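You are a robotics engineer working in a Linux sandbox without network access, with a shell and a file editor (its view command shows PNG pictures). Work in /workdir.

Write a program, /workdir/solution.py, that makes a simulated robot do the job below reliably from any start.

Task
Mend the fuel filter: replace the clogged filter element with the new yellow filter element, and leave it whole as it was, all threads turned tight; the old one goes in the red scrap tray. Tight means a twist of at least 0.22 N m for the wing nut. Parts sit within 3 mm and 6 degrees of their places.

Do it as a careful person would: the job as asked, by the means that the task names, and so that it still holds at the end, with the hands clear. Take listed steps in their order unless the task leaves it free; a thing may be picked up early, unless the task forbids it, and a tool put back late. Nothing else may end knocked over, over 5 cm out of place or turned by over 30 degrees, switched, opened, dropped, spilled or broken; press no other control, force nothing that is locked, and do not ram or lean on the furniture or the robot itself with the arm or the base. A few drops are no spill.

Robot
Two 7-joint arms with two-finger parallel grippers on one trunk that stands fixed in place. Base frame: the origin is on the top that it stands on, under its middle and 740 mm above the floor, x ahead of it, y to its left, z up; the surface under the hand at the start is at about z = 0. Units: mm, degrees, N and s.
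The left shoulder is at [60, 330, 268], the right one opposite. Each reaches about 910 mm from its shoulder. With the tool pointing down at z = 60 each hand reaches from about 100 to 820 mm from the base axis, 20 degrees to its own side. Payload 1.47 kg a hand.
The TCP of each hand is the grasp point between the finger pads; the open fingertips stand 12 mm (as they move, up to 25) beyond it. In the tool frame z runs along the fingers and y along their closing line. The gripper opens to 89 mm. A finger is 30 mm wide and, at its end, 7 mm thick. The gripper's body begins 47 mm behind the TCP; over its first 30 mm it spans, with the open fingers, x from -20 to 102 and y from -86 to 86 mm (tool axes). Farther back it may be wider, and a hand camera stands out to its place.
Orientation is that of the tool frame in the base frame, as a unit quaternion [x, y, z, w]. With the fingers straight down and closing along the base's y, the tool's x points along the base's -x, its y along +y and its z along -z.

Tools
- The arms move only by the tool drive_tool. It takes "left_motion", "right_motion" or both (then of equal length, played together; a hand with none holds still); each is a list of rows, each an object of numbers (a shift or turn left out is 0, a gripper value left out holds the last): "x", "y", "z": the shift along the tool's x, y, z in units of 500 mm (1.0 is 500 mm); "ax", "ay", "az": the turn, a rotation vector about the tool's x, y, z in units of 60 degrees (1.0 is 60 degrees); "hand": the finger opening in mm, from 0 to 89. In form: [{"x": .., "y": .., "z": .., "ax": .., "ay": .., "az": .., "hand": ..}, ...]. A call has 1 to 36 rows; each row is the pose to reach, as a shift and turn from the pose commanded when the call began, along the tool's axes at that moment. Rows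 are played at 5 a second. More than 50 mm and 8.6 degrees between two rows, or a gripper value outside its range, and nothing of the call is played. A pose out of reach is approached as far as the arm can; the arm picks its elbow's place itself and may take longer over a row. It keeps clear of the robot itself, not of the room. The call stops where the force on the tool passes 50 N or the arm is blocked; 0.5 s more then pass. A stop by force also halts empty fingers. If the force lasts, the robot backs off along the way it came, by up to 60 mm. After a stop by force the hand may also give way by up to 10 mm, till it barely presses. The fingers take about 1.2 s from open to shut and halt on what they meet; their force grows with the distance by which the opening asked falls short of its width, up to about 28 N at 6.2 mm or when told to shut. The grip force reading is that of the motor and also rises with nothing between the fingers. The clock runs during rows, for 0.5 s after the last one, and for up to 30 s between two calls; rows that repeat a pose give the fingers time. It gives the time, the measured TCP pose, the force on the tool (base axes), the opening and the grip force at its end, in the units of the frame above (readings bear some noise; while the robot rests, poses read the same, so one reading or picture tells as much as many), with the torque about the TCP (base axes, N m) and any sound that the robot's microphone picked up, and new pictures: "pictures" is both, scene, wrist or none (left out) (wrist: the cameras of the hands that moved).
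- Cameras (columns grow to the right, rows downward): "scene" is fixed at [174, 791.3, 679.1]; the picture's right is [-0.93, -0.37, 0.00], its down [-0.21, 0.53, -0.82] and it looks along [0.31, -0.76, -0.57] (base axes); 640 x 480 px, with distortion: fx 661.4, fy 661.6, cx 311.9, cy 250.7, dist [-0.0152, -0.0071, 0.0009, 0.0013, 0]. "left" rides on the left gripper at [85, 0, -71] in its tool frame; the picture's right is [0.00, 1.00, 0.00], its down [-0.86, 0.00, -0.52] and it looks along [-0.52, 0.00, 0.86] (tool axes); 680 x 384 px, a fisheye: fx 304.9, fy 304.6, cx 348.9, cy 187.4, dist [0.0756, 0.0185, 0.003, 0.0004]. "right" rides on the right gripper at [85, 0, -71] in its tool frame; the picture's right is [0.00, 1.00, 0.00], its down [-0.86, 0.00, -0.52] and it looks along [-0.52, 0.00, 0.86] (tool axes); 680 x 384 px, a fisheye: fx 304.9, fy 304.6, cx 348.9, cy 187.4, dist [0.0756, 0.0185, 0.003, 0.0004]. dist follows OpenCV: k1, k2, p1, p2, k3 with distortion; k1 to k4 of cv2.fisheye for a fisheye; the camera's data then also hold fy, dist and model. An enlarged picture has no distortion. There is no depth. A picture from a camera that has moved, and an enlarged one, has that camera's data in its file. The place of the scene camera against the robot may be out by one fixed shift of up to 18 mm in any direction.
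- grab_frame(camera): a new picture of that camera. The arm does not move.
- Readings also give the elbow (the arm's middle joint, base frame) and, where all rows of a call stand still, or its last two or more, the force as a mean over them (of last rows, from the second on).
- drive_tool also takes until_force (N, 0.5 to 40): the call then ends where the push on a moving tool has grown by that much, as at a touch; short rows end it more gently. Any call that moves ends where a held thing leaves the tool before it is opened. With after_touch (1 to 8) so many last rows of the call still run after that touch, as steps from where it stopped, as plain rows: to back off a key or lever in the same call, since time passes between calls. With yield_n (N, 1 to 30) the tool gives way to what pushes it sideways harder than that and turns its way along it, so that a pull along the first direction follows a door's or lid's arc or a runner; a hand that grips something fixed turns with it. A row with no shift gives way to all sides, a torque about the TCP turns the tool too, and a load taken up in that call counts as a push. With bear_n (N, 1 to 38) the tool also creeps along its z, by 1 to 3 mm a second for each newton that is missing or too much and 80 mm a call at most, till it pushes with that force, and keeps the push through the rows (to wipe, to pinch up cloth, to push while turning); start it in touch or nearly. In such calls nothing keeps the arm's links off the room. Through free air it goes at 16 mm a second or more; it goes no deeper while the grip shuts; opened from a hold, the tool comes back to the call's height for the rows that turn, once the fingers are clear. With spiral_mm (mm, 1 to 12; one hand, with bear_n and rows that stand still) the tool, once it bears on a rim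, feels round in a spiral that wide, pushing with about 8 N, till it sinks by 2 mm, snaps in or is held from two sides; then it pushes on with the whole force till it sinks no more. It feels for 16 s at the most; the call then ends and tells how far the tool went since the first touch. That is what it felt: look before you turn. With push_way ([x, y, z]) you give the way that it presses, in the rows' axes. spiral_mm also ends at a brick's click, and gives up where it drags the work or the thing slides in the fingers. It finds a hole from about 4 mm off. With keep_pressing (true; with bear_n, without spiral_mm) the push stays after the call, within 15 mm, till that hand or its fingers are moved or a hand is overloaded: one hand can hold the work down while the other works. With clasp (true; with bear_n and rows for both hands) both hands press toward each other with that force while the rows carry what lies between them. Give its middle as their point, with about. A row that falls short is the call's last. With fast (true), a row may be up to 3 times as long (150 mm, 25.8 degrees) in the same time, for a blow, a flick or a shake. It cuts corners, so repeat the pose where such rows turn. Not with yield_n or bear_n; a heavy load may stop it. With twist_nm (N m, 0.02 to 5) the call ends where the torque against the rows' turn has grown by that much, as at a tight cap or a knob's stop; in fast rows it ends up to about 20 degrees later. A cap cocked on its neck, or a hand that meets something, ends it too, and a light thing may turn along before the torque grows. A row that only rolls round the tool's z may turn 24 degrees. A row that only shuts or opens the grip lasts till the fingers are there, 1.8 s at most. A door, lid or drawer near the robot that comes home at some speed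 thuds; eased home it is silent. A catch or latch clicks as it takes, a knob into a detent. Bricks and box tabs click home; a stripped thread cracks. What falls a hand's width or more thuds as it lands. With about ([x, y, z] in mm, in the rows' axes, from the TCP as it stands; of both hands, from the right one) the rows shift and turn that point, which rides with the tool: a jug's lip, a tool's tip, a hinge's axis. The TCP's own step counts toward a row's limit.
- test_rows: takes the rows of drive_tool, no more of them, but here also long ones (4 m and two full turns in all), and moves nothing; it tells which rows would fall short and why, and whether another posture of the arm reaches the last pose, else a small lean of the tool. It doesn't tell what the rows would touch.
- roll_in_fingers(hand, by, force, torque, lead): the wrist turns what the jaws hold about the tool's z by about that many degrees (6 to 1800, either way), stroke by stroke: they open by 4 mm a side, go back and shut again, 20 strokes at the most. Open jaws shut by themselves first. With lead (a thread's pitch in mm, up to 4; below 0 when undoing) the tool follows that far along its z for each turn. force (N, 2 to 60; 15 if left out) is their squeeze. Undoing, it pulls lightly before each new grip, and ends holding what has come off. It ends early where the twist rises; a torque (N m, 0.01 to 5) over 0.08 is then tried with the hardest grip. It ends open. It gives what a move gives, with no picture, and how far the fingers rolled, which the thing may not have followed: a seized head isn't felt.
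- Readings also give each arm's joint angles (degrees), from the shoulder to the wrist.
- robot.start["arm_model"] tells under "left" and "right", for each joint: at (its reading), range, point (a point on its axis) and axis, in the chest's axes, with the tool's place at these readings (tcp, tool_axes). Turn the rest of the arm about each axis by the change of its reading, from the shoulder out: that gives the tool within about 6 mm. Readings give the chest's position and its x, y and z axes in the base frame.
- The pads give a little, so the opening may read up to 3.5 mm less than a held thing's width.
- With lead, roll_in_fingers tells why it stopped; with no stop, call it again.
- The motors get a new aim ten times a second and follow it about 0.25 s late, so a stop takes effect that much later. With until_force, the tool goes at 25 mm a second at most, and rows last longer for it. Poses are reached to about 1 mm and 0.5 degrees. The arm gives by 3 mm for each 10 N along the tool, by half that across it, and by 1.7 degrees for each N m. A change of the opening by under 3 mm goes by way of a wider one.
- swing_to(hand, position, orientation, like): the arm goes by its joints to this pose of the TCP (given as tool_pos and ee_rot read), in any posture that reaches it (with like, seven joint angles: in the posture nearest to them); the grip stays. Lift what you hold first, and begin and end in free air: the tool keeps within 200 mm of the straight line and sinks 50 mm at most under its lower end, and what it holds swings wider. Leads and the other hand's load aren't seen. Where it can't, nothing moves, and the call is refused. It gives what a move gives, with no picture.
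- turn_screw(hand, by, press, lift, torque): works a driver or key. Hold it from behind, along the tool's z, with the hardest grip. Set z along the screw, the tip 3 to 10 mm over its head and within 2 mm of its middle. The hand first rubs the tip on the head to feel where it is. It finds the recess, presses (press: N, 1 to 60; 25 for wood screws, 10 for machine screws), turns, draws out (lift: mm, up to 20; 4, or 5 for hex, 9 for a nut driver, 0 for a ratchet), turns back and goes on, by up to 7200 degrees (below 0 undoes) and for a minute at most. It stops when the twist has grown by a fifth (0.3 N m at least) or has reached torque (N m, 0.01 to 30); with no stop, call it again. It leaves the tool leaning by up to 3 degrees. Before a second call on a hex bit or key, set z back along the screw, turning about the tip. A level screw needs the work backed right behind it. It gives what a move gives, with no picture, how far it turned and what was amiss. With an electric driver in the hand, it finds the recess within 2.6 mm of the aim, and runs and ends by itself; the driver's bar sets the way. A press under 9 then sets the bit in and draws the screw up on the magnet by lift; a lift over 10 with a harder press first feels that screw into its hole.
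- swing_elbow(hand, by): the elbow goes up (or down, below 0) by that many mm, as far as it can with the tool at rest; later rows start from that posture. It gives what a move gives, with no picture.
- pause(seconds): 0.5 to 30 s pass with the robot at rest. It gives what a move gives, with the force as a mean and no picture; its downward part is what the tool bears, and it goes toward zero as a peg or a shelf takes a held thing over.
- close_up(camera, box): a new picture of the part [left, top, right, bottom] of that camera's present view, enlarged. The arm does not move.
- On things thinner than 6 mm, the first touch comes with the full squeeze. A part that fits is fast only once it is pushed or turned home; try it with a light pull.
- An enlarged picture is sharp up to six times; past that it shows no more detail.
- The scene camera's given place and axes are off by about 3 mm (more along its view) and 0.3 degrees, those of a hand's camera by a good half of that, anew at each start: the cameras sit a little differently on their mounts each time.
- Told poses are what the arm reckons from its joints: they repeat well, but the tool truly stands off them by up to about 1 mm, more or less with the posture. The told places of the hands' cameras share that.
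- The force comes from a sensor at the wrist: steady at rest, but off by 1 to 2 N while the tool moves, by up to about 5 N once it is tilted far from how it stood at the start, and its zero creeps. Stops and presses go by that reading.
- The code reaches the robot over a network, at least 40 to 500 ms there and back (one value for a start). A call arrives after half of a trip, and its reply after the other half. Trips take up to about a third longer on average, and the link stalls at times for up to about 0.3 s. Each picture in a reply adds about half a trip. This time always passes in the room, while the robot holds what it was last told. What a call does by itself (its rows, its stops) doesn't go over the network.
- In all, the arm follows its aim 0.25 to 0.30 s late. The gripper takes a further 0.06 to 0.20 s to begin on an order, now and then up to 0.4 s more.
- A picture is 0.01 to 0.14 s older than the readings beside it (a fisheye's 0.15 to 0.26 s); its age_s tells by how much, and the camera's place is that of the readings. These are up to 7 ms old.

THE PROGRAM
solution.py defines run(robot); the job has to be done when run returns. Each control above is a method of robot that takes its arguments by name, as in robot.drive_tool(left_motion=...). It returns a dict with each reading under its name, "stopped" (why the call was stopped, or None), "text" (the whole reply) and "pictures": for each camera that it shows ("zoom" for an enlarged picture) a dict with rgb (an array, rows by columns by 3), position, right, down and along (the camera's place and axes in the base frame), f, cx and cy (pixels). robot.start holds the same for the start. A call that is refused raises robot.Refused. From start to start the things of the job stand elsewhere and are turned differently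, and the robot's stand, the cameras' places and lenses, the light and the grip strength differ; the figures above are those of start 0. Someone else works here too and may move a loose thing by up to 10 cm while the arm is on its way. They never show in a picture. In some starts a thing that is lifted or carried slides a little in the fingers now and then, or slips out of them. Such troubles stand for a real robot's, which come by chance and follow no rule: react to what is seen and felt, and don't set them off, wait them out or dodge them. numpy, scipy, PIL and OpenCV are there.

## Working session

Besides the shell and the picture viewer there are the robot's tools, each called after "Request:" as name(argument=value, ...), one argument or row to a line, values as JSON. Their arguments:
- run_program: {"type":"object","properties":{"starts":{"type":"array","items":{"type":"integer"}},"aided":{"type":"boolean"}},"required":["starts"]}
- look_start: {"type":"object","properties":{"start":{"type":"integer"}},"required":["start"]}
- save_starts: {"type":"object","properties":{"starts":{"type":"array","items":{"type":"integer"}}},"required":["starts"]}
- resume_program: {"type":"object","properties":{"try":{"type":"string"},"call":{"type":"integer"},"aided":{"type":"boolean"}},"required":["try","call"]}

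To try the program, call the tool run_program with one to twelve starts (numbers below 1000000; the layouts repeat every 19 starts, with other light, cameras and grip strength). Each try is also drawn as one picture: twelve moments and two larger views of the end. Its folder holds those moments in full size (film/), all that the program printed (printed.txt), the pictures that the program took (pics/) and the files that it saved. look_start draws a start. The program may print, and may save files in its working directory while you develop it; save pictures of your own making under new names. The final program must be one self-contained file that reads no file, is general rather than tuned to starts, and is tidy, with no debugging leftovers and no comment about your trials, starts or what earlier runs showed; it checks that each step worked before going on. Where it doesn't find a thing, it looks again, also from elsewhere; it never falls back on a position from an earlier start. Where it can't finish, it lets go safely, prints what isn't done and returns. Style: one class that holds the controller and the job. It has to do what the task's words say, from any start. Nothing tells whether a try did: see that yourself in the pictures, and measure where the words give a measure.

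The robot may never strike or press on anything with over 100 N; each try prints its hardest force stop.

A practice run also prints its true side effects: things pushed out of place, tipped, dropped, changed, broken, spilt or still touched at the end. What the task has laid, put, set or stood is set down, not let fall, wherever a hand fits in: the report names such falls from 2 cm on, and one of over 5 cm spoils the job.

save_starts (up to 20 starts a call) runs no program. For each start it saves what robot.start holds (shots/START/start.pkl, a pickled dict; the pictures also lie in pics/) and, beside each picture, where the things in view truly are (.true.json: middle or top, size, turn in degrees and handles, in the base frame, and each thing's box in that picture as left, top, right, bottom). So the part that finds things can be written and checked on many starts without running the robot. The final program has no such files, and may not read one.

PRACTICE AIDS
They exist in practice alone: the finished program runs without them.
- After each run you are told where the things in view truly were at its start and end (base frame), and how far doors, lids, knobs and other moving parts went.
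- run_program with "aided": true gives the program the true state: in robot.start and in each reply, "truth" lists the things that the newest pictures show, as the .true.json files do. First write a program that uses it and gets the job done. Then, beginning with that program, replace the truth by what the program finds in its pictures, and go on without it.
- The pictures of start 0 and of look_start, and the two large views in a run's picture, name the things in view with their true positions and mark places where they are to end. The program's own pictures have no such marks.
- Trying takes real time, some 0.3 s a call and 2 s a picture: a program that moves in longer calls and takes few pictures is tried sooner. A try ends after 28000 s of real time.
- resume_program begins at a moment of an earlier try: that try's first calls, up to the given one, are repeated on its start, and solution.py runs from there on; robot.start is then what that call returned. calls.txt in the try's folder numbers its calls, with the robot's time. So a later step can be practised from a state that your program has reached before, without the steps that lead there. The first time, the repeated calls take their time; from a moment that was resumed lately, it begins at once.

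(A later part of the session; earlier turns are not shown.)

```bash
cd /workdir && ls && cat src/a_geom.py
```

```text
__pycache__
ba.py
ba2.py
base.py
dev_base.py
dl.py
e1.py
e10.py
e2.py
e3.py
e4.py
e5.py
e6.py
e7.py
e8.py
e9.py
geo.py
geo2.py
logv.py
mk.sh
mont.py
pics
runs
shots
solution.py
src
start0
t1.py
t2.py
t3.py
t4.py
t5.py
view
x1.py
x2.py
"""Mends the fuel filter: takes it apart, swaps the element and puts it together again.

The hand cameras find each part by its colour and measure it by laying its contours on the edges in
enlarged pictures. Every part is looked at before it is gripped, in the fingers and after it is let
go; one that has moved or fallen is searched for, stood up if need be and fetched again.
Units are mm, degrees and N; poses are 4 x 4 matrices in the base frame.
"""
import itertools
from types import SimpleNamespace

import cv2
import numpy as np
from numpy.linalg import inv, norm
from scipy import ndimage
from scipy.spatial import cKDTree
from scipy.spatial.transform import Rotation

X, Y, UP = np.eye(3)


# ---------------------------------------------------------------- poses

def pose(position=(0, 0, 0), turn=(0, 0, 0)):
    """The pose with this position and this rotation vector."""
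    matrix = np.eye(4)
    matrix[:3, :3] = Rotation.from_rotvec(np.array(turn, float), degrees=True).as_matrix()
    matrix[:3, 3] = position
    return matrix


def turn_of(matrix):
    return Rotation.from_matrix(matrix[:3, :3]).as_rotvec(degrees=True)


def apply(matrix, points):
    return np.asarray(points, float) @ matrix[:3, :3].T + matrix[:3, 3]


def unit(vectors):
    return vectors / np.maximum(norm(vectors, axis=-1, keepdims=True), 1e-9)


def heading(vector):
    return np.degrees(np.arctan2(vector[1], vector[0]))


def lean(place):
    """The angle between a part's axis and the vertical."""
    return np.degrees(np.arccos(np.clip(place[2, 2], -1, 1)))


def wrap(angle):
    return (angle + 180) % 360 - 180


def tool_pose(stance):
    """A stance is (x, y, z, yaw, pitch): pitch 0 points down, more pitch lifts the camera's side."""
    return pose(stance[:3], UP * stance[3]) @ pose(turn=Y * (180 + stance[4]))


def raised(stance, by):
    return np.add(stance, (0, 0, by, 0, 0))


def between(start, goal, shift, turn):
    """Stances from after the start up to the goal, at most this shift and turn apart."""
    change = np.subtract(goal, start)
    count = max(1, int(np.ceil(max(norm(change[:3]) / shift, norm(change[3:]) / turn))))
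    return list(np.linspace(start, goal, count + 1)[1:])


def upright_pitch(grip):
    """The tool's pitch at which a part with this pose in the tool frame stands upright."""
    return wrap(np.degrees(np.arctan2(grip[0, 2], -grip[2, 2])) - 70) + 70


# ---------------------------------------------------------------- shapes

def revolved(name, colour, profile, painted, wing=None, **handling):
    """A part turned from a closed (radius, height) profile, perhaps with two flat wings along its x.

    painted is the span of heights over which it has its colour.
    """
    profile = np.array(profile, float)
    radius, height = np.vstack([profile, wing or profile]).max(axis=0)
    size = np.hypot(2 * radius, height)
    part = SimpleNamespace(name=name, colour=colour, profile=profile, wing=wing, radius=radius, height=height,
                           size=size, middle=UP * height / 2, sections=[section(profile)],
                           box=np.array([[[-radius, -radius, 0], [radius, radius, height]]]), **handling)
    creases = [ring(r, z, size / 55) for r, z in profile]
    skin = [ring(r, z, size / 24)[:, :3] for a, b in zip(profile, profile[1:])
            for r, z in np.linspace(a, b, int(norm(b - a) * 24 / size) + 2)]
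    if wing:
        part.sections.append(section(np.array(wing)))
        face = np.argwhere(part.sections[1][::10, ::10]) * 2.0 - 1
        for side, y in itertools.product((-1, 1), (-WING_HALF, WING_HALF)):
            corners = [np.array([side * r, y, z]) for r, z in wing]
            creases += [line(a, b, size / 55) for a, b in zip(corners, corners[1:])]
            creases += [line(c, c * (1, 0, 1), size / 55) for c in corners[1:-1]]
            skin += [np.c_[side * face[:, 1], np.full(len(face), y), face[:, 0]], corners]
    part.creases, part.skin = np.vstack(creases), np.vstack(skin)
    part.paint = part.skin[(part.skin[:, 2] >= painted[0]) & (part.skin[:, 2] <= painted[1])]
    return part


def section(polygon):
    """A polygon, shrunk a little, as a grid of 0.2 mm cells that begins at -1 mm."""
    grid = np.zeros((1000, 300), np.uint8)
    cv2.fillPoly(grid, [np.round((polygon + 1) * 5).astype(np.int32)], 1)
    return cv2.erode(grid, np.ones((5, 5), np.uint8)) > 0


def ring(radius, z, spacing):
    """Rows of a point and its tangent along a circle."""
    angles = np.linspace(0, 2 * np.pi, max(int(2 * np.pi * radius / spacing), 28), endpoint=False)
    cos, sin = np.cos(angles), np.sin(angles)
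    return np.c_[radius * cos, radius * sin, z + 0 * cos, -sin, cos, 0 * cos]


def line(a, b, spacing):
    """Rows of a point and its tangent along a straight edge."""
    count = max(int(round(norm(b - a) / spacing)), 1)
    points = a + np.outer((np.arange(count) + 0.5) / count, b - a)
    return np.c_[points, np.tile(unit(b - a), (count, 1))]


def block(low, high, spacing=7):
    """Points that fill a box."""
    return np.array(list(itertools.product(*(np.linspace(a, b, int(np.ceil((b - a) / spacing)) + 1)
                                             for a, b in zip(low, high)))))


def column(radius, low, high, spacing=7):
    """Points on the wall of an upright cylinder."""
    return np.vstack([ring(radius, z, spacing)[:, :3] for z in np.linspace(low, high, int((high - low) / spacing) + 2)])


def inside(part, points):
    def cells(r, z):
        return np.clip((z + 1) * 5 + 0.5, 0, 999).astype(int), np.clip((r + 1) * 5 + 0.5, 0, 299).astype(int)

    x, y, z = np.moveaxis(points, -1, 0)
    hit = part.sections[0][cells(np.hypot(x, y), z)]
    if part.wing:
        hit |= part.sections[1][cells(abs(x), z)] & (abs(y) < WING_HALF - 0.3)
    return hit


def in_sight(part, points, eye):
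    """Which points of a part its own body does not hide from the eye (both in the part's frame)."""
    steps = np.linspace(0.5, part.size * 0.8, 45)[:, None, None]
    return ~inside(part, points + steps * unit(eye - points)).any(axis=0)


def contours(part, eye):
    """The creases and outlines that show from the eye, as rows of a point and its tangent."""
    edges = [part.creases]
    for (r0, z0), (r1, z1) in zip(part.profile, part.profile[1:]):
        if z1 - z0 <= 2:
            continue
        cosine = (r0 + (r0 - r1) / (z1 - z0) * (z0 - eye[2])) / max(norm(eye[:2]), 1e-6)
        for side in (-1, 1) if abs(cosine) < 1 else ():
            angle = np.arctan2(eye[1], eye[0]) + side * np.arccos(cosine)
            out = np.array([np.cos(angle), np.sin(angle), 0])
            edges.append(line(out * r0 + UP * z0, out * r1 + UP * z1, part.size / 55))
    edges = np.vstack(edges)
    return edges[in_sight(part, edges[:, :3], eye)]


def lowest(part, place):
    return apply(place, part.skin)[:, 2].min()


def fingertip(opening):
    """How far the fingertips stand beyond the TCP."""
    return np.sqrt(55.0 ** 2 - (opening / 2 - 9) ** 2) - 30


def finger_boxes(opening):
    """The fingers and their links as (low, high) corners in the tool frame."""
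    tip, pad = fingertip(opening), opening / 2
    one = np.array([[[-15, pad, tip - 11], [15, pad + 7, tip]],
                    [[-15, pad, tip - 42], [15, pad + 15, tip - 11]],
                    [[-20, pad, -77], [20, pad + 42, tip - 42]]])
    return np.vstack([one, np.sort(one * (1, -1, 1), axis=1)])


def hand_boxes(opening):
    """The fingers, the palm, the gripper's body, the camera and the room that the wrist needs."""
    return np.vstack([finger_boxes(opening), [[[-22, -55, -77], [24, 55, -47]], [[-34, -62, -195], [34, 62, -77]],
                                              [[30, -16, -135], [108, 16, -64]], [[-120, -120, -310], [120, 120, -195]]]])


def gap(frame, boxes, cloud):
    """The least distance from boxes in a frame to a cloud of points; below 0 where they reach the table."""
    middles, halves = boxes.mean(axis=1), (boxes[:, 1] - boxes[:, 0]) / 2
    bottom = (apply(frame, middles)[:, 2] - halves @ abs(frame[2, :3])).min()
    if bottom < 0:
        return -np.inf
    near = cloud[(cloud[:, 2] > bottom - 40) & (abs(cloud[:, :2] - frame[:2, 3]).max(axis=1) < 350)]
    beyond = abs(apply(inv(frame), near)[:, None] - middles) - halves
    return (norm(np.maximum(beyond, 0), axis=2) + np.minimum(beyond.max(axis=2), 0)).min(initial=40)


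# A grip is (height of the contact on the part's axis, fingertips' reach beyond it, width between the pads).
# top_grip is the one to fit a part with, side_grip the one to stand it up with; seat is the height of its foot.
WING_HALF = 2.2
NUT = revolved('wing nut', 'brass', [(4.5, 0), (9.4, 0), (9.4, 12.2), (4.5, 12.2)], (0, 22),
               wing=[(9.2, 1.2), (18, 4.7), (24.8, 12.2), (24, 20.2), (18, 21.3), (9.2, 12.2)],
               top_grip=(6, 4, 19), side_grip=(14, 6, 49), seat=174, reversible=False)
CANISTER = revolved('canister', 'green', [(33, 0), (36, 0), (36, 93.4), (35, 96.8), (32, 100.4), (14, 102), (14, 115),
                                          (13, 116), (4.5, 116), (4.5, 100)], (0, 116),
                    top_grip=(80, 10, 72), side_grip=(72, 12, 72), seat=50, reversible=False)
PLATE = revolved('spring plate', 'brass', [(4.8, 0), (20.7, 0), (20.7, 2.5), (9.8, 2.5), (9.8, 16.3), (8.2, 16.3),
                                           (4.8, 2.5)], (0, 2.5),
                 top_grip=(10, 5, 20), side_grip=(1.2, 7, 41.5), seat=130, reversible=False)
OLD, NEW = (revolved(name, colour, [(9.5, 0), (27.9, 0), (27.9, 4.2), (27.9, 67.8), (27.9, 72), (9.5, 72)], (4, 68),
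                     top_grip=(62, 9, 56), side_grip=(50, 14, 56), seat=58, reversible=True)
            for name, colour in (('clogged element', 'dark'), ('new element', 'brass')))
PARTS = (NUT, CANISTER, PLATE, OLD, NEW)

STUD_TOP, NUT_TIGHT, THREAD_PITCH = 177, 166, 1.25
BASE_HALF, BASE_TOP = np.array([80, 61]), 10
BASE_PLATE = block((*-BASE_HALF, BASE_TOP), (*BASE_HALF, BASE_TOP))
FITTINGS = np.vstack([block((54, -11, 18), (83, 11, 39)), block((-83, -11, 18), (-54, 11, 39))])
FILTER_BODY = np.vstack([BASE_PLATE, FITTINGS, block((-56, -15, 14), (56, 15, 44)), column(42, 12, 58),
                         column(7, 58, 126), column(4, 126, STUD_TOP)]
                        + [column(8, 12, 18) + (x, y, 0) for x in (-68, 68) for y in (-50, 50)])
TRAY_HALF, TRAY_FLOOR, TRAY_TOP = np.array([85, 65]), 4, 35
TRAY_BLOCK = block((*-TRAY_HALF, 7), (*TRAY_HALF, TRAY_TOP))
TRAY_WALLS = TRAY_BLOCK[(abs(TRAY_BLOCK[:, :2]) > TRAY_HALF - 8).any(axis=1)]
POSTS = np.vstack([np.vstack([column(64, 0, 12, 12), column(50, 12, 320, 12)]) + foot
                   for foot in ((0, 0, 0), (60, 330, 0), (60, -330, 0))])


# ---------------------------------------------------------------- measuring in pictures

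def make_view(picture, tool, opening, shift):
    """A picture with its camera's place, corrected by a shift in the tool frame."""
    return SimpleNamespace(rgb=picture['rgb'], eye=picture['position'] + tool[:3, :3] @ shift,
                           axes=np.array([picture['right'], picture['down'], picture['along']], float),
                           focal=np.array([picture['f'], picture.get('fy', picture['f'])]),
                           centre=np.array([picture['cx'], picture['cy']]),
                           fisheye=picture['dist'] if picture.get('model') == 'fisheye' else None,
                           tool=tool, opening=opening, gradients={}, colours=None)


def project(view, points):
    local = (points - view.eye) @ view.axes.T
    if view.fisheye is None:
        return local[..., :2] / np.maximum(local[..., 2:], 1) * view.focal + view.centre
    off_axis = np.hypot(local[..., :1], local[..., 1:2]) + 1e-9
    angle = np.minimum(np.arctan2(off_axis, local[..., 2:]), 1.6)
    bent = angle * np.polyval([*view.fisheye[3::-1], 1], angle ** 2)
    return local[..., :2] / off_axis * bent * view.focal + view.centre


def sample(image, pixels):
    """The image at these pixels, 0 outside it."""
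    grid = pixels.reshape(-1, pixels.shape[-2], 2).astype(np.float32)
    values = cv2.remap(image, grid[..., 0], grid[..., 1], cv2.INTER_LINEAR)
    return values.reshape(pixels.shape[:-1] + image.shape[2:])


def shows(view, points):
    """Which points lie within the picture and not behind a finger."""
    pixels = project(view, points)
    within = ((pixels > 2) & (pixels < np.array(view.rgb.shape[1::-1]) - 3)).all(axis=-1)
    start = apply(inv(view.tool), points)[:, None, None]
    boxes = finger_boxes(view.opening) + [[-0.7], [0.7]]
    crossings = (boxes - start) / (apply(inv(view.tool), view.eye) - start + 1e-9)
    enter, leave = crossings.min(axis=2).max(axis=-1), crossings.max(axis=2).min(axis=-1)
    return within & ~((enter < leave) & (leave > 0) & (enter < 1)).any(axis=1)


def outline(part, place, view):
    """The contour points of a part that show in a view, with their pixels and their normals there."""
    edges = contours(part, apply(inv(place), view.eye))
    edges = edges[shows(view, apply(place, edges[:, :3]))]
    points = apply(place, edges[:, :3])
    pixels = project(view, points)
    tangents = project(view, apply(place, edges[:, :3] + 0.1 * edges[:, 3:])) - pixels
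    return points, pixels, unit(tangents) @ [[0, 1], [-1, 0]]


def gradients(view, blur):
    """Colour gradients along the columns and rows, in units of the picture's grain."""
    if blur not in view.gradients:
        image = cv2.GaussianBlur(np.sqrt(view.rgb.astype(np.float32) + 4), (0, 0), blur)
        both = [cv2.Sobel(image, cv2.CV_32F, *order) for order in ((1, 0), (0, 1))]
        grain = np.quantile(norm(np.dstack(both)[::4, ::4], axis=2), 0.35) + 0.1 / blur
        view.gradients[blur] = [gradient / np.float32(grain) for gradient in both]
    return view.gradients[blur]


def edge_profiles(view, pixels, normals, step, reach=40):
    """For each contour point, how well an edge of its direction shows at each step along its normal."""
    along = pixels[:, None] + normals[:, None] * (np.arange(-reach, reach + 1) * step)[:, None]
    gx, gy = (sample(g, along) for g in gradients(view, 1.0 if step < 0.8 else 1.6 if step < 2 else 2.6))
    nx, ny = normals[:, 0, None, None], normals[:, 1, None, None]
    across, aside = ((gx * nx + gy * ny) ** 2).sum(axis=2), ((gx * ny - gy * nx) ** 2).sum(axis=2)
    strength = np.sqrt(across) / (np.sqrt(across) + 4) * np.clip(1 - 5 * aside / (across + 1e-6), 0, 1)
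    peaks = strength * (across >= ndimage.maximum_filter1d(across, 3, axis=1)) * (across > 2)
    padded = np.pad(peaks, ((0, 0), (6, 6)))
    weights = np.exp(-0.5 * (np.arange(-6, 7) / 2.2) ** 2)
    return np.max([weight * padded[:, i:i + 2 * reach + 1] for i, weight in enumerate(weights)], axis=0)


def nudged(part, place, change):
    """A part's place after a shift and a turn about its middle, both in base axes."""
    middle = apply(place, part.middle)
    return pose(middle + change[:3], change[3:]) @ pose(-middle) @ place


def fit(part, place, views, shifts, turns=(), rounds=4):
    """Lays a part's contours on the edges in the views.

    shifts and turns are the likely errors of the place, as vectors in base axes.
    Gives the place and how much better than by chance the edges agree there (0 to 1).
    """
    random = np.random.default_rng(0)
    freedoms = np.array([np.r_[v, 0, 0, 0] for v in shifts] + [np.r_[0, 0, 0, v] for v in turns])
    amounts, spread, agreement = np.zeros(len(freedoms)), np.eye(len(freedoms)), 0.0
    for _ in range(rounds):
        now = nudged(part, place, amounts @ freedoms)
        profiles, slopes = [], []
        for view in views:
            points, pixels, normals = outline(part, now, view)
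            if len(points) < 30:
                return place, 0.0
            motions = [f[:3] + np.cross(np.radians(f[3:]), points - apply(now, part.middle)) for f in freedoms]
            slope = 100 * np.array([((project(view, points + m / 100) - pixels) * normals).sum(axis=1) for m in motions])
            step = max(np.sqrt(((spread @ slope) ** 2).sum(axis=0).mean()) / 12, 0.6, view.focal[0] * 0.0003 * len(views))
            profiles.append(edge_profiles(view, pixels, normals, step))
            slopes.append(slope / step)
        profiles, slopes = np.vstack(profiles), np.hstack(slopes)
        chance = profiles.mean(axis=1, keepdims=True)
        table = ((profiles - chance) / (1 - chance)).astype(np.float32).ravel()
        middle = profiles.shape[1] // 2
        rows = np.arange(len(profiles)) * profiles.shape[1] + middle
        best, scatter = np.zeros(len(freedoms)), spread
        for count in (100 * len(freedoms) ** 2, 400, 300, 200, 200):
            trials = np.vstack([best, best + random.standard_normal((count, len(freedoms))) @ scatter])
            scores = table[rows + np.clip(np.rint(trials @ slopes), -middle, middle).astype(int)].mean(axis=1)
            order = np.argsort(0.002 * ((amounts + trials) ** 2).sum(axis=1) - scores)
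            best, agreement = trials[order[0]], scores[order[0]]
            scatter = np.linalg.cholesky(np.cov(trials[order[:25]].T) + 0.001 * spread.T @ spread).T
        amounts = amounts + best
        spread = np.linalg.cholesky(inv(slopes @ slopes.T / len(profiles) / 16 + inv(spread.T @ spread))).T
    return nudged(part, place, amounts @ freedoms), float(agreement)


def best_fit(part, places, views, shifts, turns=()):
    return max((fit(part, place, views, shifts, turns) for place in places), key=lambda result: result[1])


def own_turns(part, place, tilt, spin):
    """Likely turns of a part about its own axes; only the wings show a spin."""
    return [tilt * place[:3, 0], tilt * place[:3, 1]] + [spin * place[:3, 2]] * bool(part.wing)
```

```bash
cd /workdir && cat src/b_find.py
```

```text
# ---------------------------------------------------------------- finding things

CELL = 4.0
TABLE = np.dstack(np.meshgrid(np.arange(-160, 760, CELL), np.arange(-440, 780, CELL), [0.0], indexing='ij'))


def ramp(values, low, high):
    return np.clip((values - low) / (high - low), 0, 1)


def cell_of(point):
    return tuple(np.clip(np.rint((point[:2] - TABLE[0, 0, :2]) / CELL), 0, np.array(TABLE.shape[:2]) - 1).astype(int))


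def distance_to(mask):
    return ndimage.distance_transform_edt(~mask) * CELL if mask.any() else np.full(mask.shape, np.inf)


def closed(mask, radius):
    return distance_to(distance_to(mask) > radius) > radius - CELL


def from_above(view, image, z=0.0):
    """The image laid on the table's grid at height z."""
    return sample(image, project(view, TABLE + UP * z))


def cells_seen(view, hiding=(), z=0.0):
    """Which cells of the grid at height z the view shows, past the fingers and the hiding points."""
    seen = shows(view, TABLE.reshape(-1, 3) + UP * z).reshape(TABLE.shape[:2])
    return ndimage.binary_erosion(seen, iterations=2, border_value=1) & (from_above(view, covered(view, hiding, 12), z) == 0)


def covered(view, points, radius):
    """The pixels that these points cover, each taken as a ball."""
    mask = np.zeros(view.rgb.shape[:2], np.float32)
    points = np.reshape(points, (-1, 3))
    sizes = radius * view.focal[0] / norm(points - view.eye, axis=1)
    for pixel, size in zip(np.rint(project(view, points)), sizes):
        cv2.circle(mask, (int(pixel[0]), int(pixel[1])), int(size + 1), 1, -1)
    return mask


def table_tint(view):
    """The table's colour as this camera renders it."""
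    near = cells_seen(view) & (norm(TABLE - view.eye * (1, 1, 0), axis=2) < 350)
    return np.median(from_above(view, view.rgb)[near], axis=0)


def colour_maps(view, tint):
    """How much each pixel looks like each material (0 to 1), judged against the table's colour."""
    red, green, blue = np.moveaxis(np.log((cv2.GaussianBlur(view.rgb, (0, 0), 0.8) + 6.0) / (tint + 6)), -1, 0)
    redness, yellowness, light = red - green, (red + green) / 2 - blue, (red + green + blue) / 3
    plain = np.hypot(redness, yellowness) < 0.3
    shade = (np.quantile(light[plain], 0.7) if plain.any() else 0) - light
    maps = {'brass': ramp(yellowness, 0.15, 0.33) * ramp(yellowness - redness, 0.08, 0.25),
            'green': ramp(-redness, 0.1, 0.22) * ramp(yellowness, -0.45, -0.3),
            'red': ramp(redness, 0.3, 0.5)}
    maps['dark'] = ramp(shade, 0.7, 1.1) * (1 - np.max(list(maps.values()), axis=0))
    return {name: values.astype(np.float32) for name, values in maps.items()}


def bare_and_seen(view, known):
    """Which cells of the table the view shows bare, and which it shows at all past the known points."""
    light = np.log(cv2.GaussianBlur(view.rgb, (0, 0), 0.7).mean(axis=2) + 12).astype(np.float32)
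    marks = abs(light - cv2.medianBlur(light, 5)) + 0.6 * abs(light - cv2.GaussianBlur(light, (0, 0), 2)) > 0.09
    marks |= np.max([view.colours[name] for name in ('brass', 'green', 'red')], axis=0) > 0.6
    seen = cells_seen(view, known)
    return seen & ~closed((from_above(view, marks.astype(np.float32)) > 0.3) & seen, 45), seen


def clutter_heights(bare, seen):
    """Heights for all that is not bare table: each thing may rise steeply from its edge that faces the robot."""
    clutter = closed(ndimage.binary_opening(seen & ~bare, iterations=2), 50)
    heights = np.zeros(clutter.shape)
    for row in range(1, len(clutter)):
        heights[row] = np.clip(heights[row - 1] + 2.8 * CELL, 30, 270) * clutter[row]
    return heights


def shell(heights):
    """Points on the surface of a height map."""
    levels = np.arange(5, 275, 12)
    solid = heights[::3, ::3, None] > levels
    row, col, level = np.nonzero(solid & ~ndimage.binary_erosion(solid))
    return TABLE[3 * row, 3 * col] + np.outer(levels[level], UP)


def find_tray(view, hiding=()):
    """The pose of the red tray, or None where the view shows too little of it."""
    red = np.minimum(from_above(view, view.colours['red'], TRAY_FLOOR), from_above(view, view.colours['red'], TRAY_TOP))
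    seen = cells_seen(view, hiding, TRAY_FLOOR) & cells_seen(view, hiding, TRAY_TOP)
    evidence = ((2 * red - 1) * seen).astype(np.float32)
    offsets = (np.dstack(np.mgrid[-28:29, -28:29, :1]) * CELL).reshape(57, 57, 3)
    results = []
    for yaw in range(0, 180, 3):
        kernel = (abs(apply(pose(turn=-yaw * UP), offsets)[..., :2]) <= TRAY_HALF).all(axis=2)
        scores = cv2.filter2D(evidence, -1, (kernel / kernel.sum()).astype(np.float32), borderType=cv2.BORDER_CONSTANT)
        best = scores > scores.max() - 0.01
        results.append((scores.max(), pose(TABLE[best].mean(axis=0), yaw * UP)))
    score, place = max(results, key=lambda result: result[0])
    return place if score > 0.4 else None


def blobs(part, view, z, others=()):
    """Patches of about the part's size and colour at height z, other points aside: (strength, point)."""
    values = from_above(view, view.colours[part.colour] * (1 - covered(view, others, 4)), z) * cells_seen(view, z=z)
    width = part.size / 4.5 / CELL
    response = cv2.GaussianBlur(values, (0, 0), width) - cv2.GaussianBlur(values, (0, 0), 2.5 * width)
    peaks = (response == ndimage.maximum_filter(response, int(4 * width))) & (response > 0.04)
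    return sorted(zip(response[peaks], TABLE[peaks] + UP * z), key=lambda blob: -blob[0])


def attitudes(part):
    """Rotations that spread over all the ways in which a part can lie."""
    return [pose(turn=UP * azimuth) @ pose(turn=X * tilt) @ pose(turn=UP * spin)
            for tilt in range(0, 91 if part.reversible else 181, 18)
            for azimuth in np.linspace(0, 360, int(18 * np.sin(np.radians(tilt))) + 1, endpoint=False)
            for spin in (range(0, 180, 30 if tilt % 180 else 15) if part.wing else [0])]


def paint_in_sight(part, place, view):
    return apply(place, part.paint[in_sight(part, part.paint, apply(inv(place), view.eye))])


def matcher(part, view, centre):
    """A function that scores a part's attitude for each of many middles, by colour and coarse edges."""
    cell = view.focal[0] * part.size / 20 / norm(centre - view.eye)
    gx, gy = gradients(view, 1.6)
    power = (gx * gx + gy * gy).sum(axis=2) + 25
    layers = np.dstack([view.colours[part.colour], (gx * gx - gy * gy).sum(axis=2) / power, 2 * (gx * gy).sum(axis=2) / power])
    colour, *edges = cv2.split(cv2.resize(layers, None, fx=1 / cell, fy=1 / cell, interpolation=cv2.INTER_AREA))
    edges = [np.tanh(cv2.GaussianBlur(layer, (0, 0), 0.6) * cell / 3) for layer in edges]

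    def correlate(layer, template):
        return cv2.filter2D(layer, -1, template.astype(np.float32), borderType=cv2.BORDER_CONSTANT)

    def stamp(points, weights=None):
        cells = np.clip(np.rint((project(view, points) - project(view, centre)) / cell) + 14, 0, 28).astype(int)
        return np.bincount(cells[:, 1] * 29 + cells[:, 0], weights, 29 * 29).reshape(29, 29)

    around = correlate(colour, cv2.getStructuringElement(cv2.MORPH_ELLIPSE, (27, 27)))

    def score(place, middles):
        patch = stamp(paint_in_sight(part, place, view)) > 0
        overlap = 2 * correlate(colour, patch) / (patch.sum() + around + 20)
        points, _, normals = outline(part, place, view)
        doubled = (normals[:, 0] + 1j * normals[:, 1]) ** 2 / max(len(points), 1)
        lines = correlate(edges[0], stamp(points, doubled.real)) + correlate(edges[1], stamp(points, doubled.imag))
        return sample(overlap + lines, (project(view, middles) + 0.5) / cell - 0.5)

    return score


def recognise(part, views, centre):
    """The place of a part that lies in any way near the centre, or None."""
    steps = np.linspace(-0.6, 0.6, 19) * max(part.size, 65)
    middles = centre + np.array(list(itertools.product(steps, repeat=3)))
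    matchers = [matcher(part, view, centre) for view in views]
    guesses = []
    for attitude in attitudes(part):
        place = attitude @ pose(-part.middle)
        scores = np.mean([score(pose(centre) @ place, middles) for score in matchers], axis=0)
        scores[middles[:, 2] + lowest(part, place) < -7] = 0
        guesses.append((scores.max(), pose(middles[scores.argmax()]) @ place))
    tried, best, most = [], None, 0
    for _, guess in sorted(guesses, key=lambda guess: -guess[0])[:40]:
        axes = guess[:3, 2], guess[:3, 0] * bool(part.wing)
        if len(tried) == 10 or any(axes[0] @ a > 0.93 and norm(np.cross(axes[1], b)) < 0.35 for a, b in tried):
            continue
        tried.append(axes)
        place, agreement = fit(part, guess, views, np.eye(3) * part.size / 25, own_turns(part, guess, 10, 10), 5)
        evidence = (agreement - 0.12) * sum(len(outline(part, place, view)[0]) for view in views)
        if agreement > 0.2 and evidence > most and lowest(part, place) > -9 and has_colour(part, place, views):
            best, most = place, evidence
    if best is not None and part.reversible and lean(best) > 90:
        return best @ pose(UP * part.height, X * 180)
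    return best


def has_colour(part, place, views):
    paints = [(view, paint_in_sight(part, place, view)) for view in views]
    values = [sample(view.colours[part.colour], project(view, paint)) for view, paint in paints if len(paint)]
    return not values or np.concatenate(values).mean() > 0.3
```

```bash
cd /workdir && cat dev_base.py && cat dl.py && cat mk.sh
```

```text
import pickle
NAMES={'wing nut':NUT,'filter canister':CANISTER,'spring plate':PLATE,'clogged filter element':OLD,'yellow filter element':NEW}
class D:
    def __init__(s, robot):
        s.robot=robot; s.truth={}; s.log=[]; s.note(robot.start)
        s.aim={h:s.tool(h) for h in('left','right')}; s.stance={h:s.read(h,0) for h in('left','right')}
        s.wide={h:make_view(robot.start['pictures'][h],s.tool(h),89,np.zeros(3)) for h in('left','right')}
    def note(s,r):
        if 'left_tool_pos' in r: s.last=r
        for o in r.get('truth') or (): s.truth[o['name']]=o
        return r
    def tool(s,h):
        T=pose(s.last[h+'_tool_pos']); T[:3,:3]=Rotation.from_quat(s.last[h+'_ee_rot']).as_matrix(); return T
    def read(s,h,yaw):
        T=s.tool(h); return np.r_[T[:3,3], yaw+wrap(heading(T[:,1])-90-yaw), np.degrees(np.arctan2(T[2,0],-T[2,2]))]
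    def w(s,h): return s.last[h+'_gripper_width']
    def rows(s,h,stances):
        out=[]; prev=np.zeros(3)
        for st in stances:
            M=inv(s.aim[h])@tool_pose(st); r=Rotation.from_matrix(M[:3,:3]).as_rotvec(degrees=True)
            prev=min((r,r-360*unit(r)),key=lambda v:norm(v-prev))
            out.append(dict(zip(('x','y','z','ax','ay','az'),map(float,np.r_[M[:3,3]/500,prev/60]))))
        return out
    def drive(s,h,rows,**k):
        r=s.note(s.robot.drive_tool(**{h+'_motion':rows},**k)); w=rows[-1]
        A=s.aim[h]@pose([w.get(a,0)*500 for a in 'xyz'],[w.get(a,0)*60 for a in('ax','ay','az')]); T=s.tool(h)
        if r['stopped'] or 'bear_n' in k or norm((A-T)[:3,3])>5: A=T; s.stance[h]=s.read(h,s.stance[h][3])
        elif norm(r[h+'_ft_force'])<1.2:
            M=inv(A)@T; A=A@pose(0.2*M[:3,3],0.2*Rotation.from_matrix(M[:3,:3]).as_rotvec(degrees=True))
        s.aim[h]=A; return r
    def go(s,h,goal,step=40,hand=None,**k):
        a=s.stance[h]; goal=np.array(goal,float); d=goal-a
        n=max(1,int(np.ceil(max(norm(d[:3])/step,norm(d[3:])/7.5)))); path=[a+d*(i+1)/n for i in range(n)]
        for i in range(0,n,22):
            rows=s.rows(h,path[i:i+22]); s.stance[h]=path[i:i+22][-1]
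            if hand is not None: rows[0]['hand']=hand
            r=s.drive(h,rows,**k)
            if r['stopped']: break
        return r
    def can(s,h,*goals):
        a=s.stance[h]; path=[]
        for g in goals:
            g=np.array(g,float); n=int(max(1,np.ceil(norm((g-a)[3:])/45))); path+=[a+(g-a)*(i+1)/n for i in range(n)]; a=g
        return 'every row is in reach' in s.robot.test_rows(**{h+'_motion':s.rows(h,path)})['text']
    def grip(s,h,w): return s.drive(h,[{'hand':w}])
    def keep(s,tag,p,h):
        p=dict(p); p['rgb']=cv2.imencode('.jpg',p['rgb'],[cv2.IMWRITE_JPEG_QUALITY,97,cv2.IMWRITE_JPEG_SAMPLING_FACTOR,cv2.IMWRITE_JPEG_SAMPLING_FACTOR_444])[1]
        s.log.append(dict(tag=tag,pic=p,truth=dict(s.truth),hand=h,tool=s.tool(h),w=s.w(h)))
    def look(s,tag,h):
        p=s.note(s.robot.grab_frame(camera=h))['pictures'][h]; s.keep(tag,p,h); return p
    def zoom(s,tag,h,P,half):
        v=s.wide[h]; Q=apply(v.tool@inv(s.tool(h)),P); u=project(v,Q); k=half*v.focal[0]/norm(Q-v.eye); H,W=v.rgb.shape[:2]
        box=[int(b) for b in(max(0,u[0]-k),max(0,u[1]-k),min(W,u[0]+k),min(H,u[1]+k))]
        try: s.keep(tag,s.note(s.robot.close_up(camera=h,box=box))['pictures']['zoom'],h)
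        except s.robot.Refused as e: print('refused',box,str(e)[:80])
    def show(s,h,tag=''):
        r=s.last; print(tag,s.read(h,s.stance[h][3]).round(1),'F',r.get(h+'_mean force',r[h+'_ft_force']),'T',r[h+'_wrist_torque'],'w',s.w(h),*[l[:150] for l in r['text'].split('\n') if not l.startswith(('left_','right_','time','chest')) and 'joints allow' not in l])
    def foot(s,name):
        o=s.truth[name]; return np.array([*o['centre'][:2],o['foot_top_z'][0]],float)
    def save(s): pickle.dump(s.log,open('log.pkl','wb'))
    def unscrew(s,F):
        h='right'
        s.go(h,[*F,215,-90,0],hand=66); s.go(h,[*F,193,-90,0],step=20)
        s.grip(h,0); s.go(h,[*F,192.7,0,0])
        for i in range(16):
            s.drive(h,[{'hand':64}]+[{'az':3*k/8} for k in range(1,9)]+[{'az':3,'hand':0}]+[{'az':3-3*k/8,'z':-0.625*k/8/500} for k in range(1,9)])
            s.stance[h]=s.stance[h]+[0,0,0.625,0,0]
            if s.last['stopped']: s.show(h,'stroke')
            if i<10: continue
            here=s.stance[h].copy()
            r=s.go(h,here+[0,0,8,0,0],step=1,until_force=4)
            if not r['stopped']: break
            s.show(h,'pull %d'%i); s.go(h,here)
        print('strokes',i+1)
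import pickle,time,sys,glob
import os
for f in ('a_geom','b_find'):
    if os.path.exists('src/%s.py'%f): exec(open('src/%s.py'%f).read())
PART={'wing nut':NUT,'filter canister':CANISTER,'spring plate':PLATE,'clogged filter element':OLD,'yellow filter element':NEW}
X,Y,Z=np.eye(3)
def load(run): return pickle.load(open('runs/%s/log.pkl'%run,'rb'))
def V(e,shift=np.zeros(3)):
    p=dict(e['pic']); p['position']=np.array(p['position'],float)
    if p['rgb'].ndim<3: p['rgb']=cv2.imdecode(p['rgb'],1)
    return make_view(p,e['tool'],e['w'],shift)
def tp(o): return pose([*o['centre'][:2],o['foot_top_z'][0]],UP*o['yaw'])
def draw(part,place,v,col=(0,0,255),im=None,k=1):
    if im is None: im=cv2.resize(v.rgb[:,:,::-1],None,fx=k,fy=k,interpolation=cv2.INTER_CUBIC).copy()
    e=contours(part,apply(inv(place),v.eye)); P=apply(place,e[:,:3]); P=P[shows(v,P)]
    for u in project(v,P): cv2.circle(im,tuple(np.rint((u*k+(k-1)/2)*8).astype(int)),9,col,-1,cv2.LINE_AA,3)
    return im
def txt(im,t): cv2.putText(im,t,(5,22),0,0.7,(0,255,255),2); return im
def mont(ims,cols,sz=None,name='view/a.jpg'):
    sz=sz or ims[0].shape[1]; out=[]
    ims=[cv2.resize(i,None,fx=sz/i.shape[1],fy=sz/i.shape[1],interpolation=cv2.INTER_AREA) for i in ims]
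    for i in range(0,len(ims),cols):
        r=ims[i:i+cols]; o=np.zeros((max(x.shape[0] for x in r),sz*cols,3),np.uint8)
        for j,x in enumerate(r): o[:x.shape[0],j*sz:j*sz+x.shape[1]]=x[:,:sz]
        out.append(o)
    cv2.imwrite(name,np.vstack(out),[cv2.IMWRITE_JPEG_QUALITY,90])
R13=['013_start%d'%s for s in (1,7,9,10,11,15,16,18)]
def calib(st,part=None,verbose=False,z=0):
    part=part or NUT
    P=pose([0,0,z])@tp(st[0]['truth']['wing nut']); A=[];b=[];qs=[]
    for e in st:
        v=V(e); Q,q=fit(part,P,[v],[3*X,3*Y],[3*Z]); qs.append(round(q,2)); d=apply(Q,part.middle+UP*2)-v.eye
        M=(np.eye(3)-np.outer(d/d[2],UP))@v.tool[:3,:3]; A.append(np.c_[np.eye(2),-M[:2]]); b.append(Q[:2,3])
    A=np.vstack(A); b=np.concatenate(b); x=np.linalg.lstsq(A,b,rcond=None)[0]
    if verbose: print('F',(x[:2]-P[:2,3]).round(2),'c',x[2:].round(2),'res',(A@x-b).round(1),qs)
    return x[:2],x[2:]
#!/bin/sh
cat src/a_geom.py dev_base.py $1 > solution.py && python3 -m py_compile solution.py
```

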